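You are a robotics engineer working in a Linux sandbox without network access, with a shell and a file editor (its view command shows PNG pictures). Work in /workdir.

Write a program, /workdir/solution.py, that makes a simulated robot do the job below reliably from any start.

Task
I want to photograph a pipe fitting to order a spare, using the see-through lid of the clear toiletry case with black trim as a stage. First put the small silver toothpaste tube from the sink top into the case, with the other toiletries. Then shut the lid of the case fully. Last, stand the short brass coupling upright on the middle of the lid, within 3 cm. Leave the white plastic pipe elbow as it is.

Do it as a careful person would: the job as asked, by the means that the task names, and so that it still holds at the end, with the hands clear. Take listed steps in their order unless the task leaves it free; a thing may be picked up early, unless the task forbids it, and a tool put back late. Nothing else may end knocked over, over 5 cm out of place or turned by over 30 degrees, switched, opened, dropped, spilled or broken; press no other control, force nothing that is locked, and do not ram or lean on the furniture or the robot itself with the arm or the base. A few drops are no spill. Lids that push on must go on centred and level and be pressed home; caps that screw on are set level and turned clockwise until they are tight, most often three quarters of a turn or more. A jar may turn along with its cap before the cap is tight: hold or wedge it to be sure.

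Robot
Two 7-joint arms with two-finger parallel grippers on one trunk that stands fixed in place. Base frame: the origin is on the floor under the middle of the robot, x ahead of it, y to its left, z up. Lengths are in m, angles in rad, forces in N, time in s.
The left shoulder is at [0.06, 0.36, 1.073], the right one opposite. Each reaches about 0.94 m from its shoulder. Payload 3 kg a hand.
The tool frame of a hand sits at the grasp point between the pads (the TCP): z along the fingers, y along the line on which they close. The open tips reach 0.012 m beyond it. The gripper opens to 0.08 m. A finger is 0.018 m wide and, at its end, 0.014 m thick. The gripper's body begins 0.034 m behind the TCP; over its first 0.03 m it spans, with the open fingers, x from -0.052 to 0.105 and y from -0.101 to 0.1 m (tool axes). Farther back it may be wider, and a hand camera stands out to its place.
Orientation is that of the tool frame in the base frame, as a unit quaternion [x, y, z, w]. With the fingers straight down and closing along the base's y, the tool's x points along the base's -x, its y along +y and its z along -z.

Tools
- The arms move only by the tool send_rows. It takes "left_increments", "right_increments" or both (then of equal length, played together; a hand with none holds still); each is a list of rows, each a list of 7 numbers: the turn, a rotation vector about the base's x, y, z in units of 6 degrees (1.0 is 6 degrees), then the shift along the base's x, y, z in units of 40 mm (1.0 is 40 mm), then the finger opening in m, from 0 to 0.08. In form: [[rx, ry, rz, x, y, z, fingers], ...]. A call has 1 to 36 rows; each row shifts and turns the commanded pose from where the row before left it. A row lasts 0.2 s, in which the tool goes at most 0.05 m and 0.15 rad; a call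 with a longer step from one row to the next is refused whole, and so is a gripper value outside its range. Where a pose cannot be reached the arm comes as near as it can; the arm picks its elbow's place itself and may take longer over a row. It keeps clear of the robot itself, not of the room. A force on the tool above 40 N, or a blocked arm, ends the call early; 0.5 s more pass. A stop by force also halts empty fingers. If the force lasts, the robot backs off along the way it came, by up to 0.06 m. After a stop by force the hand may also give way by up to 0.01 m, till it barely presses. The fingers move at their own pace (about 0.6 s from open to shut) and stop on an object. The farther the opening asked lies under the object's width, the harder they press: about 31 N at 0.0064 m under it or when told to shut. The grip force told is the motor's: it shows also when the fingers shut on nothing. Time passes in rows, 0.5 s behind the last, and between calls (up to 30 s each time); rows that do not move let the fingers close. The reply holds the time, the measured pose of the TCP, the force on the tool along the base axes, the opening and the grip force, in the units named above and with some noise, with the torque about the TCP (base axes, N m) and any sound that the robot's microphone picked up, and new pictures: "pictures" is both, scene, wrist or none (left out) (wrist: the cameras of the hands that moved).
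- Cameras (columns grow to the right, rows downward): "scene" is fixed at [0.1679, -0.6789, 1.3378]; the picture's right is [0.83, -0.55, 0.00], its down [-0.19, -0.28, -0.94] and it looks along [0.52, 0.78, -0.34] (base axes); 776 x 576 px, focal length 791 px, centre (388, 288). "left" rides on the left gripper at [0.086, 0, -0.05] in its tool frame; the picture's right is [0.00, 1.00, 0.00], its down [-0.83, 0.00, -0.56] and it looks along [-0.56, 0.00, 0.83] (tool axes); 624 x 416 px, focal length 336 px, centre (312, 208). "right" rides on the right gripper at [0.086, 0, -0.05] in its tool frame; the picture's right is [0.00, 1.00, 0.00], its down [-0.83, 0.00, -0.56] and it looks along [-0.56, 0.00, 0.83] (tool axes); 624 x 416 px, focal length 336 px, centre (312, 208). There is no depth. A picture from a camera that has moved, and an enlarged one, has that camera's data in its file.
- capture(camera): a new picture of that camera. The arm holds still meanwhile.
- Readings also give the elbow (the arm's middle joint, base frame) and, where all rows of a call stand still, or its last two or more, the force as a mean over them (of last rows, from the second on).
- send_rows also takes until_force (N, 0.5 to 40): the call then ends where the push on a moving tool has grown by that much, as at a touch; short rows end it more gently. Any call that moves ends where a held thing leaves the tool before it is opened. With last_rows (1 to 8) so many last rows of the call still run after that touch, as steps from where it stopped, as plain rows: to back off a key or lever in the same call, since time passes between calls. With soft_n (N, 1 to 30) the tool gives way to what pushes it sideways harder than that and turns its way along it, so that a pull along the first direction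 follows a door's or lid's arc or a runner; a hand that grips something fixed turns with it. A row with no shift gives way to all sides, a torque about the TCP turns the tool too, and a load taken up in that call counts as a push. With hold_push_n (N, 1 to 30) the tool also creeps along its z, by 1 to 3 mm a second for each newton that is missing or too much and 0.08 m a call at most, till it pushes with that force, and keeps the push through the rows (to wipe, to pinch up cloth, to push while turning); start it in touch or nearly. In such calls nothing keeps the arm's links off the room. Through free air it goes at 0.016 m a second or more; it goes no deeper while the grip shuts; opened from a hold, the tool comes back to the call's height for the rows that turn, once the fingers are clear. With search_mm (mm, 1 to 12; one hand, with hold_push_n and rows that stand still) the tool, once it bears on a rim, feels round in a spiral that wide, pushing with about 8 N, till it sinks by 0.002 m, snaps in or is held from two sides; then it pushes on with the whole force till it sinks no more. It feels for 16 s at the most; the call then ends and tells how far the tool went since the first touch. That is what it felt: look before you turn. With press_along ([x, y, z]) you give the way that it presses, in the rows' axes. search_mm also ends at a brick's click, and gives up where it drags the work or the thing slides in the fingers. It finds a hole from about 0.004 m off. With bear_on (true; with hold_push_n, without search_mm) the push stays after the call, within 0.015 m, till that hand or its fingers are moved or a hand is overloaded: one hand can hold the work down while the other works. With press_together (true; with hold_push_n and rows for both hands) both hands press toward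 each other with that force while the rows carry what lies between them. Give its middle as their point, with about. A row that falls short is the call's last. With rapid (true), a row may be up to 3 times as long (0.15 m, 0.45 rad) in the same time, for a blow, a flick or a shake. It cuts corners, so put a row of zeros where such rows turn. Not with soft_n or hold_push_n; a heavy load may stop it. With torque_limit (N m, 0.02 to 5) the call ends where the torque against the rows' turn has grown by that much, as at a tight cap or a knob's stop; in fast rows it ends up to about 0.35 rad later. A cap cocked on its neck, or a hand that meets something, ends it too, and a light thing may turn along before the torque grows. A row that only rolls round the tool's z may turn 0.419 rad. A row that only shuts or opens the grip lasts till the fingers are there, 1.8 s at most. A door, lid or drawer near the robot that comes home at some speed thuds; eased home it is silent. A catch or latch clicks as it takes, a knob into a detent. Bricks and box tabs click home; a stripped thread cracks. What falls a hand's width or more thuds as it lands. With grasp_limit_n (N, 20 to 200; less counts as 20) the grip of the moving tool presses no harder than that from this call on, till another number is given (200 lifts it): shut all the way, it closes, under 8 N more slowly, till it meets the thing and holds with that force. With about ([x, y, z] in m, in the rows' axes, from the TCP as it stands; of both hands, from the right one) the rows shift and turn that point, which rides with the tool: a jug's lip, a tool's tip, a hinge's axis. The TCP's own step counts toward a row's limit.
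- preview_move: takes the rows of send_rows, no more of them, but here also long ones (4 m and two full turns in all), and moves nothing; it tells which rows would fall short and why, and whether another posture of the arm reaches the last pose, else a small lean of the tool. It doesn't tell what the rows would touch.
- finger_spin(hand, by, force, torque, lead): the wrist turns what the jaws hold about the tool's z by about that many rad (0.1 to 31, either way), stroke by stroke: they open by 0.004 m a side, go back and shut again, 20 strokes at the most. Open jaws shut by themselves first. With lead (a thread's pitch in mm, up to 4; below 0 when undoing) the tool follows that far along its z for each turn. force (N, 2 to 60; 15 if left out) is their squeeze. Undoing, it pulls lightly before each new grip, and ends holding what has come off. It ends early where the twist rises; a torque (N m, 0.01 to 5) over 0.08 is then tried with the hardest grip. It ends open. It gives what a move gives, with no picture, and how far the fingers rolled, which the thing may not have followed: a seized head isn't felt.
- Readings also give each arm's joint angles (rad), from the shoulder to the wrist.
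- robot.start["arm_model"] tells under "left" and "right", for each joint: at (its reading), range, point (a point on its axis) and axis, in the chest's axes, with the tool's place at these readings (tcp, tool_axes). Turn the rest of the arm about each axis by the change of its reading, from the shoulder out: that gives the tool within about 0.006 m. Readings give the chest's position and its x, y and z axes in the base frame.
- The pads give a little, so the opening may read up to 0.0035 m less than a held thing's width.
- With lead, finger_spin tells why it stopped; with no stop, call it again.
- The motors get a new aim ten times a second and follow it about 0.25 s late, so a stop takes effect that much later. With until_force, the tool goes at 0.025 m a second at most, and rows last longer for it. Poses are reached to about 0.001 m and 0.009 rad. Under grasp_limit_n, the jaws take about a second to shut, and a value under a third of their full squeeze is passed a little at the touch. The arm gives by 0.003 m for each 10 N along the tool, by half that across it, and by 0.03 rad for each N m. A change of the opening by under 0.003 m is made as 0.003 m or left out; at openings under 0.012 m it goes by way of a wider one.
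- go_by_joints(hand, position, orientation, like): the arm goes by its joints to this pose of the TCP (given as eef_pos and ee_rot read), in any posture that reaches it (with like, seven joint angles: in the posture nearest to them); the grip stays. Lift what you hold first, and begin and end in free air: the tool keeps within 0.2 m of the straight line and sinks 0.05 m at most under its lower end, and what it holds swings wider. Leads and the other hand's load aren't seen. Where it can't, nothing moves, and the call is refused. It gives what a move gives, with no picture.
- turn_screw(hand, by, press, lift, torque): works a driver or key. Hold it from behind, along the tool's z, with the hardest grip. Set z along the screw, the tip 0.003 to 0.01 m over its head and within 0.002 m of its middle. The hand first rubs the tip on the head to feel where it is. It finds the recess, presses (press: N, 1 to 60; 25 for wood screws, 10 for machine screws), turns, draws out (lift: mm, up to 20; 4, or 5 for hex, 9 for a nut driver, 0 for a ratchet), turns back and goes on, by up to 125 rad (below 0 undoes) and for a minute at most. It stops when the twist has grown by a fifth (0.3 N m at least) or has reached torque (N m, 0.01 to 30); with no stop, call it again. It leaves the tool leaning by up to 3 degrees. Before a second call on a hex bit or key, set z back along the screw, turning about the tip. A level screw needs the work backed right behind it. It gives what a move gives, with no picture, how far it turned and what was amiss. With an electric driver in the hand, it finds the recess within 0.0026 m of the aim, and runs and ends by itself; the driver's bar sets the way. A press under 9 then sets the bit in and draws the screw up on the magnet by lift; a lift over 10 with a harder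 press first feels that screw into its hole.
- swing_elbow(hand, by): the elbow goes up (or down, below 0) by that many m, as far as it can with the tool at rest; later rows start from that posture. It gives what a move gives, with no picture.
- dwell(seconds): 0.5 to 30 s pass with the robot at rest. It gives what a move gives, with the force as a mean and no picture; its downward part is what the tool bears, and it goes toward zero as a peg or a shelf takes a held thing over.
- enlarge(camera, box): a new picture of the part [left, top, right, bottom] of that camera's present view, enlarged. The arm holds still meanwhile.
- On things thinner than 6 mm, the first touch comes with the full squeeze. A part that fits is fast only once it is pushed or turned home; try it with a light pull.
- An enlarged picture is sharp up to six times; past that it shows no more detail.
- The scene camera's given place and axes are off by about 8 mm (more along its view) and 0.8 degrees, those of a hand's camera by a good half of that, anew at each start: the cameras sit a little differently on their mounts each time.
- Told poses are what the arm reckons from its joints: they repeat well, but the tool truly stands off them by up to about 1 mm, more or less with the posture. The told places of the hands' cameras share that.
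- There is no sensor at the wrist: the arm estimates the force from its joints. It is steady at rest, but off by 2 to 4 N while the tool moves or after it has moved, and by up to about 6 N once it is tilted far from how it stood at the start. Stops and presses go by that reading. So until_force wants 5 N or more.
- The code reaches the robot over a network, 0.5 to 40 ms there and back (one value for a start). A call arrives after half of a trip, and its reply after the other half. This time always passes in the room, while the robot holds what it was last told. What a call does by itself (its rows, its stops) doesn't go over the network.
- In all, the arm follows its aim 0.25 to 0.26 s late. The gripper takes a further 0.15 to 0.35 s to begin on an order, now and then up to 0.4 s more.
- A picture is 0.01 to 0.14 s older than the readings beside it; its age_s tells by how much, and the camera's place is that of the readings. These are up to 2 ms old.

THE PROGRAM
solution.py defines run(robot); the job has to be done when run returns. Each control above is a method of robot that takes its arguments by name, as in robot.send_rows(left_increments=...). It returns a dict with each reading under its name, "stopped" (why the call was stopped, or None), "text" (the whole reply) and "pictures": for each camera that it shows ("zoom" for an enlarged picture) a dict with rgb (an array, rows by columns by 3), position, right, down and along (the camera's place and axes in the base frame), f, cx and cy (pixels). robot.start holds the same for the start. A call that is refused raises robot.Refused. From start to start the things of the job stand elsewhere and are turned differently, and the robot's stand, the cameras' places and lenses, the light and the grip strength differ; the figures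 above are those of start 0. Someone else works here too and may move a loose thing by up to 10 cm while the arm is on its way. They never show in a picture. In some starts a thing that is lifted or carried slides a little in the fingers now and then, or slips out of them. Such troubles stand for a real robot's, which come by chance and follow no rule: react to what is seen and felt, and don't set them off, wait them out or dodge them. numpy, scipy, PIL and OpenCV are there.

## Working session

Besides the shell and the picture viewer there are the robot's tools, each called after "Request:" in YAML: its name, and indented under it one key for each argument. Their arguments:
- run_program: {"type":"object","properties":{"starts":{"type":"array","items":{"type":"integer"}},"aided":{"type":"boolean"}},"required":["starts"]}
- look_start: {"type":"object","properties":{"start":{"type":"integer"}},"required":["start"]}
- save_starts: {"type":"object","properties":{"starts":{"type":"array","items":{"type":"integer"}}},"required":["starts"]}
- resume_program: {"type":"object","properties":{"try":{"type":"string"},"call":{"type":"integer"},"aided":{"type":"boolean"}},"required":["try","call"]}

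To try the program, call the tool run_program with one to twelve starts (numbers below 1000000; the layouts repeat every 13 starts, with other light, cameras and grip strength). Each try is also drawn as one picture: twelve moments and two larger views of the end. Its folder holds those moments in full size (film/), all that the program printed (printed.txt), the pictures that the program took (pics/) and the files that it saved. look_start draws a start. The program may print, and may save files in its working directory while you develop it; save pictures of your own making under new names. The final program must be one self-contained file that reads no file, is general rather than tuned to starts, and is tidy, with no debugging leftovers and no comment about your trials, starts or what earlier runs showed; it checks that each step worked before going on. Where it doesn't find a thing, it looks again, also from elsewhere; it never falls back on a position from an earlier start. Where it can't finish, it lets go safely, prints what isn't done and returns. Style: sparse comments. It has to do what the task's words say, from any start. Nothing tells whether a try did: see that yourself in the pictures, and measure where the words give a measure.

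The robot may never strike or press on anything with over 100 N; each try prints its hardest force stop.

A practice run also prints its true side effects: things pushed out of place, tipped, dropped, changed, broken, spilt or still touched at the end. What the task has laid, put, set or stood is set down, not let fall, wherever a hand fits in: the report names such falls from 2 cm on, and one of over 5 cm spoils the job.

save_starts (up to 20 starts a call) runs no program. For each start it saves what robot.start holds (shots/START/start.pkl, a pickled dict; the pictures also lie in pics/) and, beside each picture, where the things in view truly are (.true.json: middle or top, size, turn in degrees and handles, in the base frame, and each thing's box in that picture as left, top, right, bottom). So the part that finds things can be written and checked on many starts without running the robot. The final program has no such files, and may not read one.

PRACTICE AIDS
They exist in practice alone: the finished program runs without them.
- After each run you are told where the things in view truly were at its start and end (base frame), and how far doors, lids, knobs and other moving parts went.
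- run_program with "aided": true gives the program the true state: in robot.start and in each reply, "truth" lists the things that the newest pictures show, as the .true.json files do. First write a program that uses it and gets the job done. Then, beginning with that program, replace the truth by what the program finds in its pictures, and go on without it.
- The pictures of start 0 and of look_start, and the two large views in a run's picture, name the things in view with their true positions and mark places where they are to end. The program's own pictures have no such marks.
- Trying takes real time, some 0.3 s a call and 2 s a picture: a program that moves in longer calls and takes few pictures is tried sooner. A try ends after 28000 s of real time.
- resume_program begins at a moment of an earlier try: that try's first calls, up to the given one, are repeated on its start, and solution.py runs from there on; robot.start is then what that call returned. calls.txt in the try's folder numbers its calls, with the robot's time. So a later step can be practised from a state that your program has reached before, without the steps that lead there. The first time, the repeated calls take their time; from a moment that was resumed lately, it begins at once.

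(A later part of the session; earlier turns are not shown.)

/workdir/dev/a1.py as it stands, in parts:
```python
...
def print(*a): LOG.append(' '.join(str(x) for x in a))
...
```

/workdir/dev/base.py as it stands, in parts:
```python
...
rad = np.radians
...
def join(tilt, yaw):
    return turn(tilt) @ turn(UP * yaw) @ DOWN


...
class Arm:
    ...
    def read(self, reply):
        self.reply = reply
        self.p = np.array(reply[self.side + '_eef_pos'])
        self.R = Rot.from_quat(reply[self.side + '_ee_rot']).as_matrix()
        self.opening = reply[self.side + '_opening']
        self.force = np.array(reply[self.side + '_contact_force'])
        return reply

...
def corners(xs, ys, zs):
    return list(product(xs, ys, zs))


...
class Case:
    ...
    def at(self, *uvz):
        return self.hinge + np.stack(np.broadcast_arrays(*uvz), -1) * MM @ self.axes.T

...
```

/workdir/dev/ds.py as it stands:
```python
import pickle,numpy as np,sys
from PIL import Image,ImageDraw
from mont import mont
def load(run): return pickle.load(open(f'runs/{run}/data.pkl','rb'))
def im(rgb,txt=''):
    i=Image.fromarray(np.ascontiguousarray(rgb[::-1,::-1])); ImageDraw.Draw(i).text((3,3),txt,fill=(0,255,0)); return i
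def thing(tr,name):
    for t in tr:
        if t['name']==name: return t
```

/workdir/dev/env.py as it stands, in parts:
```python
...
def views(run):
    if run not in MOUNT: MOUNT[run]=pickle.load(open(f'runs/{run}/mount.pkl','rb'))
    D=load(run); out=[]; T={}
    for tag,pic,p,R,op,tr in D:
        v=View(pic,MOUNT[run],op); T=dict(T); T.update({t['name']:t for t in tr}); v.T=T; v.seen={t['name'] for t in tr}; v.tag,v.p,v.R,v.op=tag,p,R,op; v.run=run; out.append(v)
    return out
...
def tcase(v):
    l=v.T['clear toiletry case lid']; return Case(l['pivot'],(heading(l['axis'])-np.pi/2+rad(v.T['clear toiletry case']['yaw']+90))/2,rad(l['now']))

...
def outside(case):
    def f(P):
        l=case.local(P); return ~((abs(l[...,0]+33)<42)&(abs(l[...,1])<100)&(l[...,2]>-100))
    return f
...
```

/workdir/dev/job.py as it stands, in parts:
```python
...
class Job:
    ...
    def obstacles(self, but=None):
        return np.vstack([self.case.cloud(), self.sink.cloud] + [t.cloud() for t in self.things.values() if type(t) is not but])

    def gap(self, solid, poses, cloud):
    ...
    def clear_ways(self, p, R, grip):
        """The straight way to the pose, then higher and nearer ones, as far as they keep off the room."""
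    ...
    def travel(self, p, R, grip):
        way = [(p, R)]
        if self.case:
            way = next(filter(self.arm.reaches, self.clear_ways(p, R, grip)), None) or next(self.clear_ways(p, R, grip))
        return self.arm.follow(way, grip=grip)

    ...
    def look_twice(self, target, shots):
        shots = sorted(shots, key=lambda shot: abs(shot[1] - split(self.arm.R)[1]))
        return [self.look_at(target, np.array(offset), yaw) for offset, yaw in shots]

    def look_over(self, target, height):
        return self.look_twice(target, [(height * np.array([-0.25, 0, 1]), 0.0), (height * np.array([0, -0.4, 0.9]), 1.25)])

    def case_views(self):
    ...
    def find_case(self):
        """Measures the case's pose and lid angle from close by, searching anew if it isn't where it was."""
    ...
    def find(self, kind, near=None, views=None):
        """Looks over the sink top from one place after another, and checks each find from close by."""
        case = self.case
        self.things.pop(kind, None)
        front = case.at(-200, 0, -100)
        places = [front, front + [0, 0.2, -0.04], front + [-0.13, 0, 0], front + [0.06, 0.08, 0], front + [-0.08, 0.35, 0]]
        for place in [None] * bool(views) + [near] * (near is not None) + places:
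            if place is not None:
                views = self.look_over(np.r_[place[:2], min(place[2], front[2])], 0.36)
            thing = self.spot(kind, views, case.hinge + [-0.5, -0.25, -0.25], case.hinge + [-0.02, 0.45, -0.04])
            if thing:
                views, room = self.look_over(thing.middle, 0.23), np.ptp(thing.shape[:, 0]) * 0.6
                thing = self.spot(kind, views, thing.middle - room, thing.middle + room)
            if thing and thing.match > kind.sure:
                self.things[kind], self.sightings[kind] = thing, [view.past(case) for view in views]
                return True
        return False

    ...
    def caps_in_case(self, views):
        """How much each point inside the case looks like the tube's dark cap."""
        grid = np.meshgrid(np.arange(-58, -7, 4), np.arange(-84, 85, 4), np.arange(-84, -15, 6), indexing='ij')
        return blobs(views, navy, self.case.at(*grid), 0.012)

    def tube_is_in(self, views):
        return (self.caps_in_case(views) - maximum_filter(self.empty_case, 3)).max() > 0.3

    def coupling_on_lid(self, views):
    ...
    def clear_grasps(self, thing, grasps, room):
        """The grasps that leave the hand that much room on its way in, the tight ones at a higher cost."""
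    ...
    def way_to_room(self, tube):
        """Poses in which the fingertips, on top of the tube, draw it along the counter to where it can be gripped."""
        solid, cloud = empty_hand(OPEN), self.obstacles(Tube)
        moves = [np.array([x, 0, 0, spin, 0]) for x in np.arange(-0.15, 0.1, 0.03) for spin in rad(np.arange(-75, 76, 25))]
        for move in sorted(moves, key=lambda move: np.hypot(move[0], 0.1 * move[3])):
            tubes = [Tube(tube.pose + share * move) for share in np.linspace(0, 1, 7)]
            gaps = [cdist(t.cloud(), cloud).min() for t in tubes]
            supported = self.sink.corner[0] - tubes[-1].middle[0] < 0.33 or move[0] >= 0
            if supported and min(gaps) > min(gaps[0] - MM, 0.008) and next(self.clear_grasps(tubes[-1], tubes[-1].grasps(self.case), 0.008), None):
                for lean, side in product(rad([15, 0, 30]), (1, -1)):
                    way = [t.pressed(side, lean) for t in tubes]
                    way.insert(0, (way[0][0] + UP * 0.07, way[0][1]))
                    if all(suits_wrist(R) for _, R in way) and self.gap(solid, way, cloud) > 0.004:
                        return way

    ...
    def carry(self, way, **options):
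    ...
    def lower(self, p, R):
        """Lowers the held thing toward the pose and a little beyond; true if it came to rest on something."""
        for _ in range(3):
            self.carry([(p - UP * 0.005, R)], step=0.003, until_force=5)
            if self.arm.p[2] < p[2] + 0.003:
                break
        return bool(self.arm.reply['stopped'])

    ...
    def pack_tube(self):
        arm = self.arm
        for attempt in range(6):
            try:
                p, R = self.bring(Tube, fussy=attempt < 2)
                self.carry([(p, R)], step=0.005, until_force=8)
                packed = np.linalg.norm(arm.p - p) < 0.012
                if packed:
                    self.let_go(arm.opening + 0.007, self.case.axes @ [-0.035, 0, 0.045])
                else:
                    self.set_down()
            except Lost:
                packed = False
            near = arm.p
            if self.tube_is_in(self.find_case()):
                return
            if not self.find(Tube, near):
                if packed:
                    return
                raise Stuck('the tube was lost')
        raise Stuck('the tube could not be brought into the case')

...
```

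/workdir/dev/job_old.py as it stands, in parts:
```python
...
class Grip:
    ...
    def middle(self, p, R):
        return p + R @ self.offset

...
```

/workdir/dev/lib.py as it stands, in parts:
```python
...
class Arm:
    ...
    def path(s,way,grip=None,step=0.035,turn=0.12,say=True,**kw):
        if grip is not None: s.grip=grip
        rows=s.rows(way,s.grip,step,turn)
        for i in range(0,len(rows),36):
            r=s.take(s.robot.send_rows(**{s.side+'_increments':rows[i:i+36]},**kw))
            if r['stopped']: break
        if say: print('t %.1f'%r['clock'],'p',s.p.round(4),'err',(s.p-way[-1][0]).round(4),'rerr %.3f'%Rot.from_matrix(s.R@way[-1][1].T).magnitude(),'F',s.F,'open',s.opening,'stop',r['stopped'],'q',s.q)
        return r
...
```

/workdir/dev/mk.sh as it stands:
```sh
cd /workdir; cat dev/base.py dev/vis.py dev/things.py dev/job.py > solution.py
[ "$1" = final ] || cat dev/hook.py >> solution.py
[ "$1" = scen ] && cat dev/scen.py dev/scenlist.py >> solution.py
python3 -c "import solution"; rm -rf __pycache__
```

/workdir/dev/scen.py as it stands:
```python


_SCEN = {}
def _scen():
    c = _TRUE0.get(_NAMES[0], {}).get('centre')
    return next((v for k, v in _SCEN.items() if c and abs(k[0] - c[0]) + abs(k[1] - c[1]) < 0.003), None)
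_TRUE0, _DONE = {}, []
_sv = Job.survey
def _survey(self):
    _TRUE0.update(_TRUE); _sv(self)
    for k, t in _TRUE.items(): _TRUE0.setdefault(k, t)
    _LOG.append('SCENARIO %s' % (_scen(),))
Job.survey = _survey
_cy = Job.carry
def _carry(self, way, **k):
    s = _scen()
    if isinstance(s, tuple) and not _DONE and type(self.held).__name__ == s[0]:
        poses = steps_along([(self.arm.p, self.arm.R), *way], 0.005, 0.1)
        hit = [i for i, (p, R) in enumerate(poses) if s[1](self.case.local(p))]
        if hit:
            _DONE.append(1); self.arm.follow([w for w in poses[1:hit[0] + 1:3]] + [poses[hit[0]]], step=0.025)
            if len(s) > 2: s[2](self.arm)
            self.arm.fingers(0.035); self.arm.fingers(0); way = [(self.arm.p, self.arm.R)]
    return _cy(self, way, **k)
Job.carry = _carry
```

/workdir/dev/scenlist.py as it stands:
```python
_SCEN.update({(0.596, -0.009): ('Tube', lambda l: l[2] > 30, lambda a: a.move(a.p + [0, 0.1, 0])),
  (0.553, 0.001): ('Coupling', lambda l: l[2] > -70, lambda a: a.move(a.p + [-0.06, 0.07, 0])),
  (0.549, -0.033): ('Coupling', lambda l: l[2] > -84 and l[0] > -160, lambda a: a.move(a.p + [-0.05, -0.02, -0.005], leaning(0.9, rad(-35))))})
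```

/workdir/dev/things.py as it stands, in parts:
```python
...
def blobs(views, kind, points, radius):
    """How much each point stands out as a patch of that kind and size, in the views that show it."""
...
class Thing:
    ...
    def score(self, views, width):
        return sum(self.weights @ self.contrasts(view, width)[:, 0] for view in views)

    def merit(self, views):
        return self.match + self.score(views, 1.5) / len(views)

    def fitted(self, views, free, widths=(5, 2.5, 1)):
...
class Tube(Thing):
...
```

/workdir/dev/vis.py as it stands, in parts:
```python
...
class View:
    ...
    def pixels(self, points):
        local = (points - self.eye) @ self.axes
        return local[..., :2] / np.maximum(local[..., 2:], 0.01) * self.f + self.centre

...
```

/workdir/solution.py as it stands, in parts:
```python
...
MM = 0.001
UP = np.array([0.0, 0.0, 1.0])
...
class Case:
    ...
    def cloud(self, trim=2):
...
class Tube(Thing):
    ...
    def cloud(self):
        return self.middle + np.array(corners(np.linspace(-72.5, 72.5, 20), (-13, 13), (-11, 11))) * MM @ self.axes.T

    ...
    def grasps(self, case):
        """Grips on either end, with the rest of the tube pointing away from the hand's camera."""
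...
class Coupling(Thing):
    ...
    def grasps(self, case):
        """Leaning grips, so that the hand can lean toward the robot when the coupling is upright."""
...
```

View /tmp/m.png

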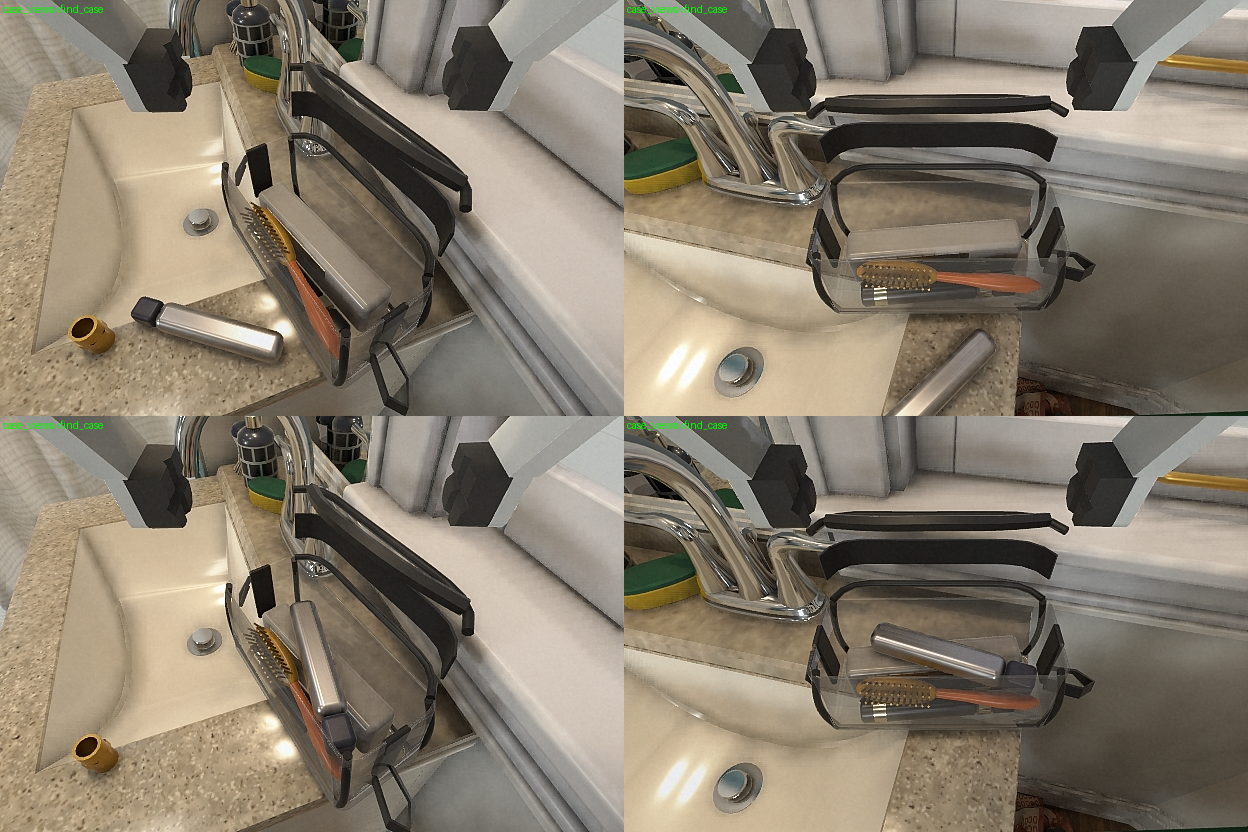

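```bash
cd /workdir && cat > dev/t24.py <<'EOF'
exec(open('dev/env.py').read())
import os
def inside(case, views):
    tubes = [Tube([*case.at(u, v, z), case.yaw + rad(yaw), 0]) for u, v, z in corners((-42, -32, -22), (-12, 0, 12), (-32, -46))
             for yaw in (70, 80, 90, 100, 110, 250, 260, 270, 280, 290)]
    for v in views: v.widths.clear()
    tubes = sorted(tubes, key=lambda t: -t.score(views, 5))[:3]
    return max((t.fitted(views, [0, 1, 2, 3]) for t in tubes), key=lambda t: t.merit(views))
def caps(case, views):
    grid = np.meshgrid(np.arange(-58, -7, 4), np.arange(-84, 85, 4), np.arange(-84, -15, 6), indexing='ij')
    return blobs(views, navy, case.at(*grid), 0.012)
for run in sorted(os.listdir('runs')):
    if run<'014' or not os.path.exists(f'runs/{run}/data.pkl'): continue
    try: V=views(run)
    except Exception: continue
    c=[v for v in V if v.tag.startswith('case_views')]
    out=[]; empty=None
    for a,b in zip(c[::2],c[1::2]):
        case=tcase(b)
        if case.angle<1: continue
        t0=time.time(); t=inside(case,[a,b]); k=caps(case,[a,b]); empty=k if empty is None else empty
        tr=np.array(b.T['travel toothpaste']['centre']); isin=not case.outside(tr)
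        out.append('%s m%.2f/%.2f cap%.2f e%.0f'%('IN ' if isin else 'out',t.match,t.merit([a,b]),(k-maximum_filter(empty,3)).max(),np.linalg.norm(t.middle-tr)*1000 if isin else 0))
    print(run,' | '.join(out),'%.1fs'%(time.time()-t0))
EOF
timeout 570 python3 dev/t24.py
```

```text
014_start3 out m0.23/0.54 cap0.00 e0 | IN  m0.22/0.61 cap0.54 e7 0.7s
015_start14 out m0.23/0.55 cap0.00 e0 | IN  m0.39/0.81 cap0.51 e3 0.5s
015_start21 out m0.22/0.52 cap0.00 e0 | IN  m0.25/0.54 cap0.49 e35 0.7s
015_start8 out m0.24/0.55 cap0.00 e0 | IN  m0.25/0.52 cap0.53 e4 0.7s
016_start11 out m0.24/0.56 cap0.00 e0 | out m0.23/0.55 cap0.03 e0 | IN  m0.26/0.61 cap0.51 e0 0.7s
016_start3 out m0.22/0.53 cap0.00 e0 | IN  m0.24/0.63 cap0.61 e9 0.6s
016_start8 out m0.24/0.55 cap0.00 e0 0.6s
017_start4 out m0.23/0.52 cap0.00 e0 | out m0.22/0.52 cap0.02 e0 0.7s
017_start5 out m0.24/0.56 cap0.00 e0 | IN  m0.31/0.73 cap0.54 e2 0.5s
017_start6 out m0.24/0.56 cap0.00 e0 | IN  m0.37/0.79 cap0.55 e1 0.5s
017_start7 out m0.22/0.51 cap0.00 e0 | IN  m0.31/0.68 cap0.56 e8 0.6s
017_start8 out m0.24/0.55 cap0.00 e0 | IN  m0.29/0.64 cap0.51 e4 0.7s
018_start0 out m0.24/0.55 cap0.00 e0 | IN  m0.24/0.53 cap0.54 e32 0.6s
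018_start2 out m0.22/0.51 cap0.00 e0 | IN  m0.31/0.73 cap0.49 e1 0.6s
018_start3 out m0.22/0.53 cap0.00 e0 | out m0.23/0.55 cap0.02 e0 | IN  m0.32/0.73 cap0.54 e1 0.6s
018_start4 out m0.22/0.52 cap0.00 e0 | out m0.22/0.52 cap0.03 e0 | IN  m0.24/0.63 cap0.53 e3 0.6s
019_start2 out m0.22/0.51 cap0.00 e0 | IN  m0.27/0.67 cap0.54 e2 0.5s
019_start3 out m0.22/0.53 cap0.00 e0 | out m0.22/0.53 cap0.05 e0 | IN  m0.38/0.82 cap0.27 e1 0.5s
019_start4 out m0.22/0.51 cap0.00 e0 | out m0.23/0.52 cap0.05 e0 0.6s
021_start26 out m0.21/0.49 cap0.00 e0 | IN  m0.34/0.76 cap0.54 e1 0.6s
021_start27 out m0.24/0.54 cap0.00 e0 | IN  m0.33/0.76 cap0.53 e2 0.5s
021_start28 out m0.24/0.56 cap0.00 e0 | IN  m0.34/0.74 cap0.54 e1 0.6s
021_start35 out m0.24/0.55 cap0.00 e0 | IN  m0.38/0.84 cap0.69 e6 0.6s
021_start36 out m0.22/0.52 cap0.00 e0 | IN  m0.27/0.56 cap0.54 e22 0.6s
021_start38 out m0.22/0.52 cap0.00 e0 | IN  m0.34/0.75 cap0.19 e2 0.4s
```

```bash
cd /workdir && python3 - <<'EOF'
p='dev/job.py'; s=open(p).read()
def rep(a,b):
    global s
    assert s.count(a)==1,(s.count(a),a)
    s=s.replace(a,b)
rep('''    def tube_is_in(self, views):
        return (self.caps_in_case(views) - maximum_filter(self.empty_case, 3)).max() > 0.3
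''','''    def tube_is_in(self, views, expected):
        return (self.caps_in_case(views) - maximum_filter(self.empty_case, 3)).max() > (0.12 if expected else 0.25)
''')
rep("if self.tube_is_in(self.find_case()):","if self.tube_is_in(self.find_case(), packed):")
rep("self.carry([(p - UP * 0.005, R)], step=0.003, until_force=5)","self.carry([(p - UP * 0.01, R)], step=0.003, until_force=5)")
rep('''        return np.vstack([self.case.cloud(), self.sink.cloud] + [t.cloud() for t in self.things.values() if type(t) is not but])
''','''        loose = [thing.cloud() for kind, thing in self.things.items() if kind is not but]
        return np.vstack([self.case.cloud(), self.sink.cloud, *loose])
''')
rep('''            way = next(filter(self.arm.reaches, self.clear_ways(p, R, grip)), None) or next(self.clear_ways(p, R, grip))
''','''            in_reach = filter(self.arm.reaches, self.clear_ways(p, R, grip))
            way = next(in_reach, None) or next(self.clear_ways(p, R, grip))
''')
rep('''        return self.look_twice(target, [(height * np.array([-0.25, 0, 1]), 0.0), (height * np.array([0, -0.4, 0.9]), 1.25)])
''','''        return self.look_twice(target, [([-0.25 * height, 0, height], 0.0), ([0, -0.4 * height, 0.9 * height], 1.25)])
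''')
rep('''        places = [front, front + [0, 0.2, -0.04], front + [-0.13, 0, 0], front + [0.06, 0.08, 0], front + [-0.08, 0.35, 0]]
        for place in [None] * bool(views) + [near] * (near is not None) + places:
''','''        places = front + [[0, 0, 0], [0, 0.2, -0.04], [-0.13, 0, 0], [0.06, 0.08, 0], [-0.08, 0.35, 0]]
        for place in [None] * bool(views) + [near] * (near is not None) + list(places):
''')
rep('''        moves = [np.array([x, 0, 0, spin, 0]) for x in np.arange(-0.15, 0.1, 0.03) for spin in rad(np.arange(-75, 76, 25))]
        for move in sorted(moves, key=lambda move: np.hypot(move[0], 0.1 * move[3])):
            tubes = [Tube(tube.pose + share * move) for share in np.linspace(0, 1, 7)]
            gaps = [cdist(t.cloud(), cloud).min() for t in tubes]
            supported = self.sink.corner[0] - tubes[-1].middle[0] < 0.33 or move[0] >= 0
            if supported and min(gaps) > min(gaps[0] - MM, 0.008) and next(self.clear_grasps(tubes[-1], tubes[-1].grasps(self.case), 0.008), None):
''','''        moves = product(np.arange(-0.15, 0.1, 0.03), rad(np.arange(-75, 76, 25)))
        for shift, spin in sorted(moves, key=lambda move: np.hypot(move[0], 0.1 * move[1])):
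            tubes = [Tube(tube.pose + [share * shift, 0, 0, share * spin, 0]) for share in np.linspace(0, 1, 7)]
            last, gaps = tubes[-1], [cdist(t.cloud(), cloud).min() for t in tubes]
            supported = self.sink.corner[0] - last.middle[0] < 0.33 or shift >= 0
            free = min(gaps) > min(gaps[0] - MM, 0.008)
            if supported and free and any(self.clear_grasps(last, last.grasps(self.case), 0.008)):
''')
open(p,'w').write(s)
EOF
sh dev/mk.sh final; awk 'length>120{print FILENAME": "FNR": "length": "$0}' solution.py; python3 -m pyflakes solution.py 2>&1 | head; wc solution.py
```

```text
solution.py: 223: 121:     return cv2.remap(image, grid, None, cv2.INTER_LINEAR, borderMode=border).reshape(pixels.shape[:-1] + image.shape[2:])
solution.py: 1144: 122:         """Pinches the handle and leads it round the hinge, so that the light case isn't tipped; true if it came along."""
python3.13: No module named pyflakes
 1233  6816 56161 solution.py
```

```bash
cd /workdir && python3 - <<'EOF'
p='dev/vis.py'; s=open(p).read()
a='''    return cv2.remap(image, grid, None, cv2.INTER_LINEAR, borderMode=border).reshape(pixels.shape[:-1] + image.shape[2:])
'''
assert a in s
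s=s.replace(a,'''    values = cv2.remap(image, grid, None, cv2.INTER_LINEAR, borderMode=border)
    return values.reshape(pixels.shape[:-1] + image.shape[2:])
''')
open(p,'w').write(s)
p='dev/job.py'; s=open(p).read()
a="so that the light case isn't tipped; true if it came along."
assert a in s
s=s.replace(a,"so that the case isn't tipped; true if it came along.")
open(p,'w').write(s)
EOF
sh dev/mk.sh final; cp solution.py dev/final_v1.py; python3 - <<'EOF'
import ast,re
s=open('/workdir/solution.py').read(); t=ast.parse(s)
names=[n.name for n in ast.walk(t) if isinstance(n,(ast.FunctionDef,ast.ClassDef))]
names+=[a.asname or a.name for n in ast.walk(t) if isinstance(n,(ast.Import,ast.ImportFrom)) for a in n.names]
names+=[x.id for n in t.body if isinstance(n,ast.Assign) for x in n.targets if isinstance(x,ast.Name)]
print([n for n in names if len(re.findall(r'\b'+n+r'\b',s))<2])
EOF
```

```text
[]
```

Request:
run_program:
  starts: [39,40,41,42,43,44,45,46,47,48,49,50]

```text
start 39: the program ran to its end; ended at 285 s after 115 calls; force stops 0; side effects: none; picture: runs/022_start39/film.png
truly, at the start (base frame, m): travel toothpaste middle [0.582, -0.067, 0.855], turned 33.0 degrees; clear toiletry case middle [0.765, -0.048, 0.907], turned -77.0 degrees; clear toiletry case lid middle [0.804, -0.016, 0.993], turned to 92.3 degrees (shut 0.0, open 95.0); brass coupling middle [0.446, -0.029, 0.861], turned -170.0 degrees; bathroom window middle [0.956, -0.233, 1.246], slid to 0.0 (shut 0.0, open 0.46)
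truly, at the end (base frame, m): travel toothpaste middle [0.775, -0.024, 0.925], turned 105.0 degrees; clear toiletry case middle [0.77, -0.047, 0.907], turned -77.0 degrees; clear toiletry case lid middle [0.763, -0.026, 0.967], turned to -0.0 degrees (shut 0.0, open 95.0); brass coupling middle [0.766, -0.027, 0.996], turned -169.0 degrees; bathroom window middle [0.956, -0.233, 1.246], slid to 0.0 (shut 0.0, open 0.46); small hairbrush middle [0.742, -0.042, 0.9], turned -77.0 degrees; toothbrush case middle [0.773, -0.022, 0.889], turned -72.0 degrees; travel spray middle [0.743, -0.033, 0.876], turned -73.0 degrees; shower curtain middle [0.372, 0.601, 1.049], its own corners [[0.069, 0.602, 0.171], [0.705, 0.587, 0.171], [0.68, 0.627, 1.93], [0.1, 0.667, 1.93]], 3% lying open; sink cold tap middle [0.832, 0.146, 0.927], turned to 0.0 degrees (shut 0.0, open 80.0); shower liner middle [0.337, 0.724, 1.089], its own corners [[-0.009, 0.734, 0.252], [0.623, 0.77, 0.25], [0.65, 0.727, 1.93], [0.03, 0.683, 1.93]], 4% lying open; pop-up rod middle [0.858, 0.206, 0.926], slid to -0.0 (shut 0.0, open 0.03)
truly, parts that move: clear toiletry case lid turns from 0 (shut) to 95 (open) degrees: 92.3 at the start, -0 to 92.4 on the way, -0 at the end; bathroom window slides from 0 (shut) to 460 (open) mm: 0 at the start, 0 to 0 on the way, 0 at the end; sink cold tap turns from 0 (shut) to 80 (open) degrees: 0 at the start, 0 to 0 on the way, 0 at the end; pop-up rod slides from 0 (shut) to 30 (open) mm: -0 at the start, -0 to -0 on the way, -0 at the end; sink hot tap turns from 0 (shut) to 80 (open) degrees: 0 at the start, 0 to 0 on the way, 0 at the end; pop-up stopper slides from 0 (shut) to 12 (open) mm: 0 at the start, 0 to 0 on the way, 0 at the end; flush lever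 turns from 0 (shut) to 28 (open) degrees: -0 at the start, -0 to -0 on the way, -0 at the end; right vanity door turns from 0 (shut) to 105 (open) degrees: 0 at the start, 0 to 0 on the way, 0 at the end

start 40: the program ran to its end; ended at 260 s after 95 calls; force stops 0; side effects: none; picture: runs/022_start40/film.png
truly, at the start (base frame, m): travel toothpaste middle [0.528, -0.056, 0.855], turned 179.0 degrees; clear toiletry case middle [0.715, 0.002, 0.907], turned -77.0 degrees; clear toiletry case lid middle [0.754, 0.034, 0.993], turned to 92.3 degrees (shut 0.0, open 95.0); brass coupling middle [0.624, -0.009, 0.861], turned 157.0 degrees; soap dispenser pump middle [0.756, 0.462, 1.002], slid to -0.0 (shut 0.0, open 0.014); sink hot tap middle [0.782, 0.315, 0.927], turned to 0.0 degrees (shut 0.0, open 80.0); bathroom window middle [0.906, -0.183, 1.246], slid to 0.0 (shut 0.0, open 0.46); sink cold tap middle [0.782, 0.196, 0.927], turned to 0.0 degrees (shut 0.0, open 80.0); soap dispenser middle [0.764, 0.457, 0.919], turned -125.0 degrees; oval sponge middle [0.773, 0.381, 0.877]; small hairbrush middle [0.687, 0.007, 0.9], turned -78.0 degrees; palm brush middle [0.762, 0.529, 0.902], turned -90.0 degrees; toothbrush case middle [0.718, 0.027, 0.889], turned -72.0 degrees; plastic pipe elbow middle [0.542, 0.514, 0.855], turned -90.0 degrees; travel spray middle [0.688, 0.016, 0.876], turned -73.0 degrees; artificial cactus middle [0.426, -0.246, 0.872], turned -94.0 degrees
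truly, at the end (base frame, m): travel toothpaste middle [0.719, 0.019, 0.925], turned -77.0 degrees; clear toiletry case middle [0.717, 0.002, 0.907], turned -78.0 degrees; clear toiletry case lid middle [0.711, 0.024, 0.967], turned to -0.0 degrees (shut 0.0, open 95.0); brass coupling middle [0.713, 0.023, 0.996], turned 156.0 degrees; bathroom window middle [0.906, -0.183, 1.246], slid to 0.0 (shut 0.0, open 0.46); small hairbrush middle [0.689, 0.008, 0.9], turned -79.0 degrees; toothbrush case middle [0.722, 0.027, 0.889], turned -73.0 degrees; travel spray middle [0.691, 0.017, 0.876], turned -74.0 degrees; sink cold tap middle [0.782, 0.196, 0.927], turned to 0.0 degrees (shut 0.0, open 80.0); shower curtain middle [0.322, 0.651, 1.049], its own corners [[0.019, 0.652, 0.171], [0.655, 0.637, 0.171], [0.63, 0.677, 1.93], [0.05, 0.717, 1.93]], 3% lying open; pop-up rod middle [0.808, 0.256, 0.926], slid to -0.0 (shut 0.0, open 0.03)
truly, parts that move: clear toiletry case lid turns from 0 (shut) to 95 (open) degrees: 92.3 at the start, 0 to 92.4 on the way, -0 at the end; soap dispenser pump slides from 0 (shut) to 14 (open) mm: -0 at the start, -0 to -0 on the way, -0 at the end; sink hot tap turns from 0 (shut) to 80 (open) degrees: 0 at the start, 0 to 0 on the way, 0 at the end; bathroom window slides from 0 (shut) to 460 (open) mm: 0 at the start, 0 to 0 on the way, 0 at the end; sink cold tap turns from 0 (shut) to 80 (open) degrees: 0 at the start, 0 to 0 on the way, 0 at the end; air freshener can button slides from 0 (shut) to 4 (open) mm: -0 at the start, -0 to -0 on the way, -0 at the end; pop-up rod slides from 0 (shut) to 30 (open) mm: -0 at the start, -0 to -0 on the way, -0 at the end; pop-up stopper slides from 0 (shut) to 12 (open) mm: 0 at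 the start, 0 to 0 on the way, 0 at the end

start 41: the simulator could not run this start; take another

start 42: the simulator could not run this start; take another

start 43: the program ran to its end; ended at 246 s after 102 calls; force stops 0; side effects: none; picture: runs/022_start43/film.png
truly, at the start (base frame, m): travel toothpaste middle [0.596, -0.009, 0.855], turned -156.0 degrees; clear toiletry case middle [0.716, 0.001, 0.907], turned -78.0 degrees; clear toiletry case lid middle [0.756, 0.033, 0.993], turned to 92.3 degrees (shut 0.0, open 95.0); brass coupling middle [0.425, -0.038, 0.861], turned -24.0 degrees; bathroom window middle [0.906, -0.183, 1.246], slid to 0.0 (shut 0.0, open 0.46); sink cold tap middle [0.782, 0.196, 0.927], turned to 0.0 degrees (shut 0.0, open 80.0); soap dispenser pump middle [0.756, 0.462, 1.002], slid to -0.0 (shut 0.0, open 0.014); air freshener can button middle [0.403, -0.507, 0.968], slid to -0.0 (shut 0.0, open 0.004); sink hot tap middle [0.782, 0.315, 0.927], turned to 0.0 degrees (shut 0.0, open 80.0); pop-up rod middle [0.808, 0.256, 0.926], slid to -0.0 (shut 0.0, open 0.03); small hairbrush middle [0.688, 0.008, 0.899], turned -79.0 degrees
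truly, at the end (base frame, m): travel toothpaste middle [0.72, 0.016, 0.925], turned -98.0 degrees; clear toiletry case middle [0.723, 0.004, 0.907], turned -78.0 degrees; clear toiletry case lid middle [0.716, 0.026, 0.967], turned to -0.0 degrees (shut 0.0, open 95.0); brass coupling middle [0.72, 0.024, 0.996], turned -24.0 degrees; bathroom window middle [0.906, -0.183, 1.246], slid to 0.0 (shut 0.0, open 0.46); small hairbrush middle [0.695, 0.011, 0.899], turned -79.0 degrees; toothbrush case middle [0.729, 0.028, 0.889], turned -73.0 degrees; travel spray middle [0.697, 0.019, 0.876], turned -73.0 degrees; sink cold tap middle [0.782, 0.196, 0.927], turned to 0.0 degrees (shut 0.0, open 80.0); shower curtain middle [0.322, 0.651, 1.049], its own corners [[0.019, 0.652, 0.171], [0.655, 0.637, 0.171], [0.63, 0.677, 1.93], [0.05, 0.717, 1.93]], 3% lying open; pop-up rod middle [0.808, 0.256, 0.926], slid to -0.0 (shut 0.0, open 0.03)
truly, parts that move: clear toiletry case lid turns from 0 (shut) to 95 (open) degrees: 92.3 at the start, -0 to 92.3 on the way, -0 at the end; bathroom window slides from 0 (shut) to 460 (open) mm: 0 at the start, 0 to 0 on the way, 0 at the end; sink cold tap turns from 0 (shut) to 80 (open) degrees: 0 at the start, 0 to 0 on the way, 0 at the end; soap dispenser pump slides from 0 (shut) to 14 (open) mm: -0 at the start, -0 to -0 on the way, -0 at the end; air freshener can button slides from 0 (shut) to 4 (open) mm: -0 at the start, -0 to -0 on the way, -0 at the end; sink hot tap turns from 0 (shut) to 80 (open) degrees: 0 at the start, 0 to 0 on the way, 0 at the end; pop-up rod slides from 0 (shut) to 30 (open) mm: -0 at the start, -0 to -0 on the way, -0 at the end; flush lever turns from 0 (shut) to 28 (open) degrees: -0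 at the start, -0 to -0 on the way, -0 at the end

start 44: the simulator could not run this start; take another

start 45: the program ran to its end; ended at 310 s after 97 calls; force stops 0; side effects: none; picture: runs/022_start45/film.png
truly, at the start (base frame, m): travel toothpaste middle [0.467, -0.007, 0.855], turned -131.0 degrees; clear toiletry case middle [0.715, 0.002, 0.907], turned -77.0 degrees; clear toiletry case lid middle [0.754, 0.034, 0.993], turned to 92.3 degrees (shut 0.0, open 95.0); brass coupling middle [0.557, -0.056, 0.861], turned 140.0 degrees; bathroom window middle [0.906, -0.183, 1.246], slid to 0.0 (shut 0.0, open 0.46); air freshener can button middle [0.403, -0.507, 0.968], slid to -0.0 (shut 0.0, open 0.004); artificial boxwood middle [0.411, -0.326, 0.824], turned -95.0 degrees; artificial ivy middle [0.433, -0.4, 0.821], turned -94.0 degrees
truly, at the end (base frame, m): travel toothpaste middle [0.731, 0.026, 0.925], turned -83.0 degrees; clear toiletry case middle [0.719, 0.003, 0.907], turned -77.0 degrees; clear toiletry case lid middle [0.712, 0.024, 0.967], turned to -0.0 degrees (shut 0.0, open 95.0); brass coupling middle [0.714, 0.023, 0.996], turned 140.0 degrees; bathroom window middle [0.906, -0.183, 1.246], slid to 0.0 (shut 0.0, open 0.46); small hairbrush middle [0.691, 0.008, 0.9], turned -78.0 degrees; toothbrush case middle [0.723, 0.028, 0.889], turned -72.0 degrees; travel spray middle [0.692, 0.017, 0.876], turned -73.0 degrees; sink cold tap middle [0.782, 0.196, 0.927], turned to 0.0 degrees (shut 0.0, open 80.0); shower curtain middle [0.322, 0.651, 1.049], its own corners [[0.019, 0.652, 0.171], [0.655, 0.637, 0.171], [0.63, 0.677, 1.93], [0.05, 0.717, 1.93]], 3% lying open; pop-up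 rod middle [0.808, 0.256, 0.926], slid to -0.0 (shut 0.0, open 0.03)
truly, parts that move: clear toiletry case lid turns from 0 (shut) to 95 (open) degrees: 92.3 at the start, -0 to 92.4 on the way, -0 at the end; bathroom window slides from 0 (shut) to 460 (open) mm: 0 at the start, 0 to 0 on the way, 0 at the end; air freshener can button slides from 0 (shut) to 4 (open) mm: -0 at the start, -0 to -0 on the way, -0 at the end; sink cold tap turns from 0 (shut) to 80 (open) degrees: 0 at the start, 0 to 0 on the way, 0 at the end; sink hot tap turns from 0 (shut) to 80 (open) degrees: 0 at the start, 0 to 0 on the way, 0 at the end; pop-up rod slides from 0 (shut) to 30 (open) mm: -0 at the start, -0 to -0 on the way, -0 at the end; pop-up stopper slides from 0 (shut) to 12 (open) mm: 0 at the start, 0 to 0 on the way, 0 at the end; flush lever turns from 0 (shut) to 28 (open) degrees: -0 at the start, -0 to -0 on the way, -0 at the end

start 46: the simulator could not run this start; take another

start 47: the program did not end by itself; ended at 54 s after 42 calls; force stops 0; side effects: travel tube is still touched; picture: runs/022_start47/film.png
truly, at the start (base frame, m): travel toothpaste middle [0.639, 0.042, 0.855], turned -60.0 degrees; clear toiletry case middle [0.765, 0.052, 0.907], turned -77.0 degrees; clear toiletry case lid middle [0.804, 0.084, 0.993], turned to 92.3 degrees (shut 0.0, open 95.0); brass coupling middle [0.506, 0.076, 0.861], turned 158.0 degrees
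truly, at the end (base frame, m): travel toothpaste middle [0.733, 0.071, 1.02], turned 100.0 degrees; clear toiletry case middle [0.765, 0.052, 0.907], turned -77.0 degrees; clear toiletry case lid middle [0.804, 0.084, 0.993], turned to 92.3 degrees (shut 0.0, open 95.0); brass coupling middle [0.506, 0.076, 0.861], turned 158.0 degrees; small hairbrush middle [0.737, 0.057, 0.9], turned -78.0 degrees; toothbrush case middle [0.768, 0.077, 0.889], turned -72.0 degrees; travel spray middle [0.738, 0.066, 0.876], turned -73.0 degrees; sink cold tap middle [0.832, 0.246, 0.927], turned to 0.0 degrees (shut 0.0, open 80.0); bathroom window middle [0.956, -0.133, 1.246], slid to 0.0 (shut 0.0, open 0.46); sink hot tap middle [0.832, 0.365, 0.927], turned to 0.0 degrees (shut 0.0, open 80.0); artificial cactus middle [0.476, -0.196, 0.872], turned -94.0 degrees; shower curtain middle [0.372, 0.701, 1.049], its own corners [[0.069, 0.702, 0.171], [0.705, 0.687, 0.171], [0.68, 0.727, 1.93], [0.1, 0.767, 1.93]], 3% lying open; pop-up stopper middle [0.645, 0.3, 0.734], slid to 0.0 (shut 0.0, open 0.012)
truly, parts that move: clear toiletry case lid turns from 0 (shut) to 95 (open) degrees: 92.3 at the start, 92.3 to 92.3 on the way, 92.3 at the end; bathroom window slides from 0 (shut) to 460 (open) mm: 0 at the start, 0 to 0 on the way, 0 at the end; sink cold tap turns from 0 (shut) to 80 (open) degrees: 0 at the start, 0 to 0 on the way, 0 at the end; pop-up rod slides from 0 (shut) to 30 (open) mm: -0 at the start, -0 to -0 on the way, -0 at the end; sink hot tap turns from 0 (shut) to 80 (open) degrees: 0 at the start, 0 to 0 on the way, 0 at the end; pop-up stopper slides from 0 (shut) to 12 (open) mm: 0 at the start, 0 to 0 on the way, 0 at the end; flush lever turns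 from 0 (shut) to 28 (open) degrees: -0 at the start, -0 to -0 on the way, -0 at the end; right vanity door turns from 0 (shut) to 105 (open) degrees: 0 at the start, 0 to 0 on the way, 0 at the end

start 48: the program ran to its end; ended at 279 s after 114 calls; force stops 0; side effects: none; picture: runs/022_start48/film.png
truly, at the start (base frame, m): travel toothpaste middle [0.471, -0.012, 0.855], turned 74.0 degrees; clear toiletry case middle [0.665, 0.002, 0.907], turned -77.0 degrees; clear toiletry case lid middle [0.704, 0.034, 0.993], turned to 92.3 degrees (shut 0.0, open 95.0); brass coupling middle [0.386, -0.048, 0.861], turned -82.0 degrees; soap dispenser pump middle [0.706, 0.462, 1.002], slid to -0.0 (shut 0.0, open 0.014); bathroom window middle [0.856, -0.183, 1.246], slid to 0.0 (shut 0.0, open 0.46); sink hot tap middle [0.732, 0.315, 0.927], turned to 0.0 degrees (shut 0.0, open 80.0); sink cold tap middle [0.732, 0.196, 0.927], turned to 0.0 degrees (shut 0.0, open 80.0); pop-up rod middle [0.758, 0.256, 0.926], slid to -0.0 (shut 0.0, open 0.03)
truly, at the end (base frame, m): travel toothpaste middle [0.687, 0.021, 0.925], turned 99.0 degrees; clear toiletry case middle [0.669, 0.003, 0.907], turned -77.0 degrees; clear toiletry case lid middle [0.662, 0.025, 0.967], turned to -0.0 degrees (shut 0.0, open 95.0); brass coupling middle [0.665, 0.024, 0.996], turned 84.0 degrees; bathroom window middle [0.856, -0.183, 1.246], slid to 0.0 (shut 0.0, open 0.46); small hairbrush middle [0.641, 0.009, 0.9], turned -78.0 degrees; toothbrush case middle [0.673, 0.028, 0.889], turned -72.0 degrees; travel spray middle [0.642, 0.017, 0.876], turned -73.0 degrees; sink cold tap middle [0.732, 0.196, 0.927], turned to 0.0 degrees (shut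 0.0, open 80.0); shower curtain middle [0.272, 0.651, 1.049], its own corners [[-0.031, 0.652, 0.171], [0.605, 0.637, 0.171], [0.58, 0.677, 1.93], [0.0, 0.717, 1.93]], 3% lying open; pop-up rod middle [0.758, 0.256, 0.926], slid to -0.0 (shut 0.0, open 0.03); soap dispenser pump middle [0.706, 0.462, 1.002], slid to -0.0 (shut 0.0, open 0.014)
truly, parts that move: clear toiletry case lid turns from 0 (shut) to 95 (open) degrees: 92.3 at the start, 0 to 92.4 on the way, -0 at the end; soap dispenser pump slides from 0 (shut) to 14 (open) mm: -0 at the start, -0 to -0 on the way, -0 at the end; bathroom window slides from 0 (shut) to 460 (open) mm: 0 at the start, 0 to 0 on the way, 0 at the end; sink hot tap turns from 0 (shut) to 80 (open) degrees: 0 at the start, 0 to 0 on the way, 0 at the end; sink cold tap turns from 0 (shut) to 80 (open) degrees: 0 at the start, 0 to 0 on the way, 0 at the end; pop-up rod slides from 0 (shut) to 30 (open) mm: -0 at the start, -0 to -0 on the way, -0 at the end; pop-up stopper slides from 0 (shut) to 12 (open) mm: 0 at the start, 0 to 0 on the way, 0 at the end; flush lever turns from 0 (shut) to 28 (open) degrees: -0 at the start, -0 to -0 on the way, -0 at the end

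start 49: the program ran to its end; ended at 223 s after 96 calls; force stops 0; side effects: none; picture: runs/022_start49/film.png
truly, at the start (base frame, m): travel toothpaste middle [0.6, -0.054, 0.855], turned 14.0 degrees; clear toiletry case middle [0.765, -0.048, 0.907], turned -77.0 degrees; clear toiletry case lid middle [0.804, -0.016, 0.993], turned to 92.3 degrees (shut 0.0, open 95.0); brass coupling middle [0.447, -0.101, 0.861], turned 3.0 degrees; bathroom window middle [0.956, -0.233, 1.246], slid to 0.0 (shut 0.0, open 0.46); soap dispenser pump middle [0.806, 0.412, 1.002], slid to -0.0 (shut 0.0, open 0.014); sink cold tap middle [0.832, 0.146, 0.927], turned to 0.0 degrees (shut 0.0, open 80.0); sink hot tap middle [0.832, 0.265, 0.927], turned to 0.0 degrees (shut 0.0, open 80.0); small hairbrush middle [0.737, -0.043, 0.9], turned -78.0 degrees
truly, at the end (base frame, m): travel toothpaste middle [0.784, -0.025, 0.925], turned 98.0 degrees; clear toiletry case middle [0.77, -0.047, 0.907], turned -77.0 degrees; clear toiletry case lid middle [0.763, -0.026, 0.967], turned to -0.0 degrees (shut 0.0, open 95.0); brass coupling middle [0.766, -0.026, 0.996], turned 5.0 degrees; bathroom window middle [0.956, -0.233, 1.246], slid to 0.0 (shut 0.0, open 0.46); small hairbrush middle [0.741, -0.042, 0.9], turned -77.0 degrees; toothbrush case middle [0.773, -0.022, 0.889], turned -72.0 degrees; travel spray middle [0.742, -0.033, 0.876], turned -73.0 degrees; shower curtain middle [0.372, 0.601, 1.049], its own corners [[0.069, 0.602, 0.171], [0.705, 0.587, 0.171], [0.68, 0.627, 1.93], [0.1, 0.667, 1.93]], 3% lying open; sink cold tap middle [0.832, 0.146, 0.927], turned to 0.0 degrees (shut 0.0, open 80.0); shower liner middle [0.337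, 0.724, 1.089], its own corners [[-0.009, 0.734, 0.252], [0.623, 0.77, 0.25], [0.65, 0.727, 1.93], [0.03, 0.683, 1.93]], 4% lying open; pop-up rod middle [0.858, 0.206, 0.926], slid to -0.0 (shut 0.0, open 0.03)
truly, parts that move: clear toiletry case lid turns from 0 (shut) to 95 (open) degrees: 92.3 at the start, -0 to 92.4 on the way, -0 at the end; bathroom window slides from 0 (shut) to 460 (open) mm: 0 at the start, 0 to 0 on the way, 0 at the end; soap dispenser pump slides from 0 (shut) to 14 (open) mm: -0 at the start, -0 to -0 on the way, -0 at the end; sink cold tap turns from 0 (shut) to 80 (open) degrees: 0 at the start, 0 to 0 on the way, 0 at the end; sink hot tap turns from 0 (shut) to 80 (open) degrees: 0 at the start, 0 to 0 on the way, 0 at the end; pop-up rod slides from 0 (shut) to 30 (open) mm: -0 at the start, -0 to -0 on the way, -0 at the end; flush lever turns from 0 (shut) to 28 (open) degrees: -0 at the start, -0 to -0 on the way, -0 at the end; pop-up stopper slides from 0 (shut) to 12 (open) mm: 0 at the start, 0 to 0 on the way, 0 at the end

start 50: the simulator could not run this start; take another
```

```bash
cd /workdir; ls runs | tail -14; ls -la runs/022_start47; cat runs/022_start47/printed.txt | tail -20; echo ---; paste <(cut -d' ' -f2- runs/022_start40/calls.txt | head -44) <(cut -d' ' -f2- runs/021_start28/calls.txt | head -44) <(cut -d' ' -f2- runs/022_start47/calls.txt | head -44); free -m; nproc; cat /sys/fs/cgroup/memory.events /sys/fs/cgroup/memory.max /sys/fs/cgroup/memory.peak 2>/dev/null; cmp solution.py dev/final_v1.py && echo same
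```

```text
021_start36
021_start38
022_start39
022_start40
022_start41
022_start42
022_start43
022_start44
022_start45
022_start46
022_start47
022_start48
022_start49
022_start50
total 1448
drwxr-xr-x  4 agent agent    4096 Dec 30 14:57 .
drwxr-xr-x 70 agent agent    4096 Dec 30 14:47 ..
-rw-r--r--  1 agent agent     824 Jan  1  1970 calls.txt
drwxr-xr-x  2 agent agent    4096 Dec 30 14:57 film
-rw-r--r--  1 agent agent 1400216 Jan  1  1970 film.png
drwxr-xr-x  2 agent agent    4096 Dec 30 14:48 pics
-rw-r--r--  1 agent agent       0 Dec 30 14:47 printed.txt
-rw-r--r--  1 agent agent   56175 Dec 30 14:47 solution.py
---
2.1 s send_rows	1.9 s send_rows	1.3 s send_rows
3.9 s send_rows	4.2 s send_rows	2.7 s send_rows
3.9 s capture	4.2 s capture	2.8 s capture
6.8 s send_rows	7.9 s send_rows	5.7 s send_rows
6.8 s capture	7.9 s capture	5.7 s capture
8.2 s preview_move	9.4 s preview_move	7.1 s preview_move
9.8 s send_rows	10.7 s send_rows	8.9 s send_rows
9.8 s capture	10.7 s capture	8.9 s capture
9.8 s preview_move	10.8 s preview_move	8.9 s preview_move
12.1 s send_rows	13.1 s send_rows	11.4 s send_rows
12.2 s capture	13.1 s capture	11.4 s capture
12.3 s preview_move	13.2 s preview_move	11.6 s preview_move
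13.8 s send_rows	14.8 s send_rows	13.1 s send_rows
13.9 s capture	14.8 s capture	13.1 s capture
13.9 s preview_move	14.8 s preview_move	13.1 s preview_move
16.8 s send_rows	17.7 s send_rows	16.1 s send_rows
16.8 s capture	17.7 s capture	16.1 s capture
17.5 s preview_move	18.4 s preview_move	16.7 s preview_move
19.1 s send_rows	20.1 s send_rows	18.2 s send_rows
19.1 s capture	20.1 s capture	18.2 s capture
19.1 s preview_move	20.1 s preview_move	18.2 s preview_move
21.8 s send_rows	23.0 s send_rows	21.2 s send_rows
21.9 s capture	23.1 s capture	21.2 s capture
23.0 s preview_move	24.3 s preview_move	22.3 s preview_move
24.3 s send_rows	26.0 s send_rows	23.6 s send_rows
24.3 s capture	26.0 s capture	23.6 s capture
24.4 s preview_move	26.0 s preview_move	23.7 s preview_move
27.3 s send_rows	29.1 s send_rows	26.6 s send_rows
27.3 s capture	29.1 s capture	26.6 s capture
28.2 s preview_move	30.1 s preview_move	27.6 s preview_move
28.2 s preview_move	30.1 s preview_move	27.6 s preview_move
31.2 s send_rows	33.6 s send_rows	32.4 s send_rows
31.2 s capture	33.6 s capture	32.4 s capture
34.4 s send_rows	36.9 s send_rows	35.6 s send_rows
34.5 s capture	36.9 s capture	35.6 s capture
36.9 s send_rows	39.2 s send_rows	38.1 s send_rows
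38.5 s send_rows	40.8 s send_rows	39.2 s send_rows
40.5 s send_rows	42.5 s send_rows	41.4 s send_rows
40.5 s capture	42.5 s capture	41.7 s capture
47.3 s send_rows	48.6 s send_rows	48.8 s send_rows
48.7 s capture	48.6 s capture	50.4 s capture
52.8 s send_rows	50.0 s send_rows	54.4 s send_rows
56.1 s send_rows	53.3 s send_rows	
57.5 s send_rows	54.7 s send_rows	
               total        used        free      shared  buff/cache   available
Mem:            3984         279        3798          13          61        3705
Swap:              0           0           0
2
same
```

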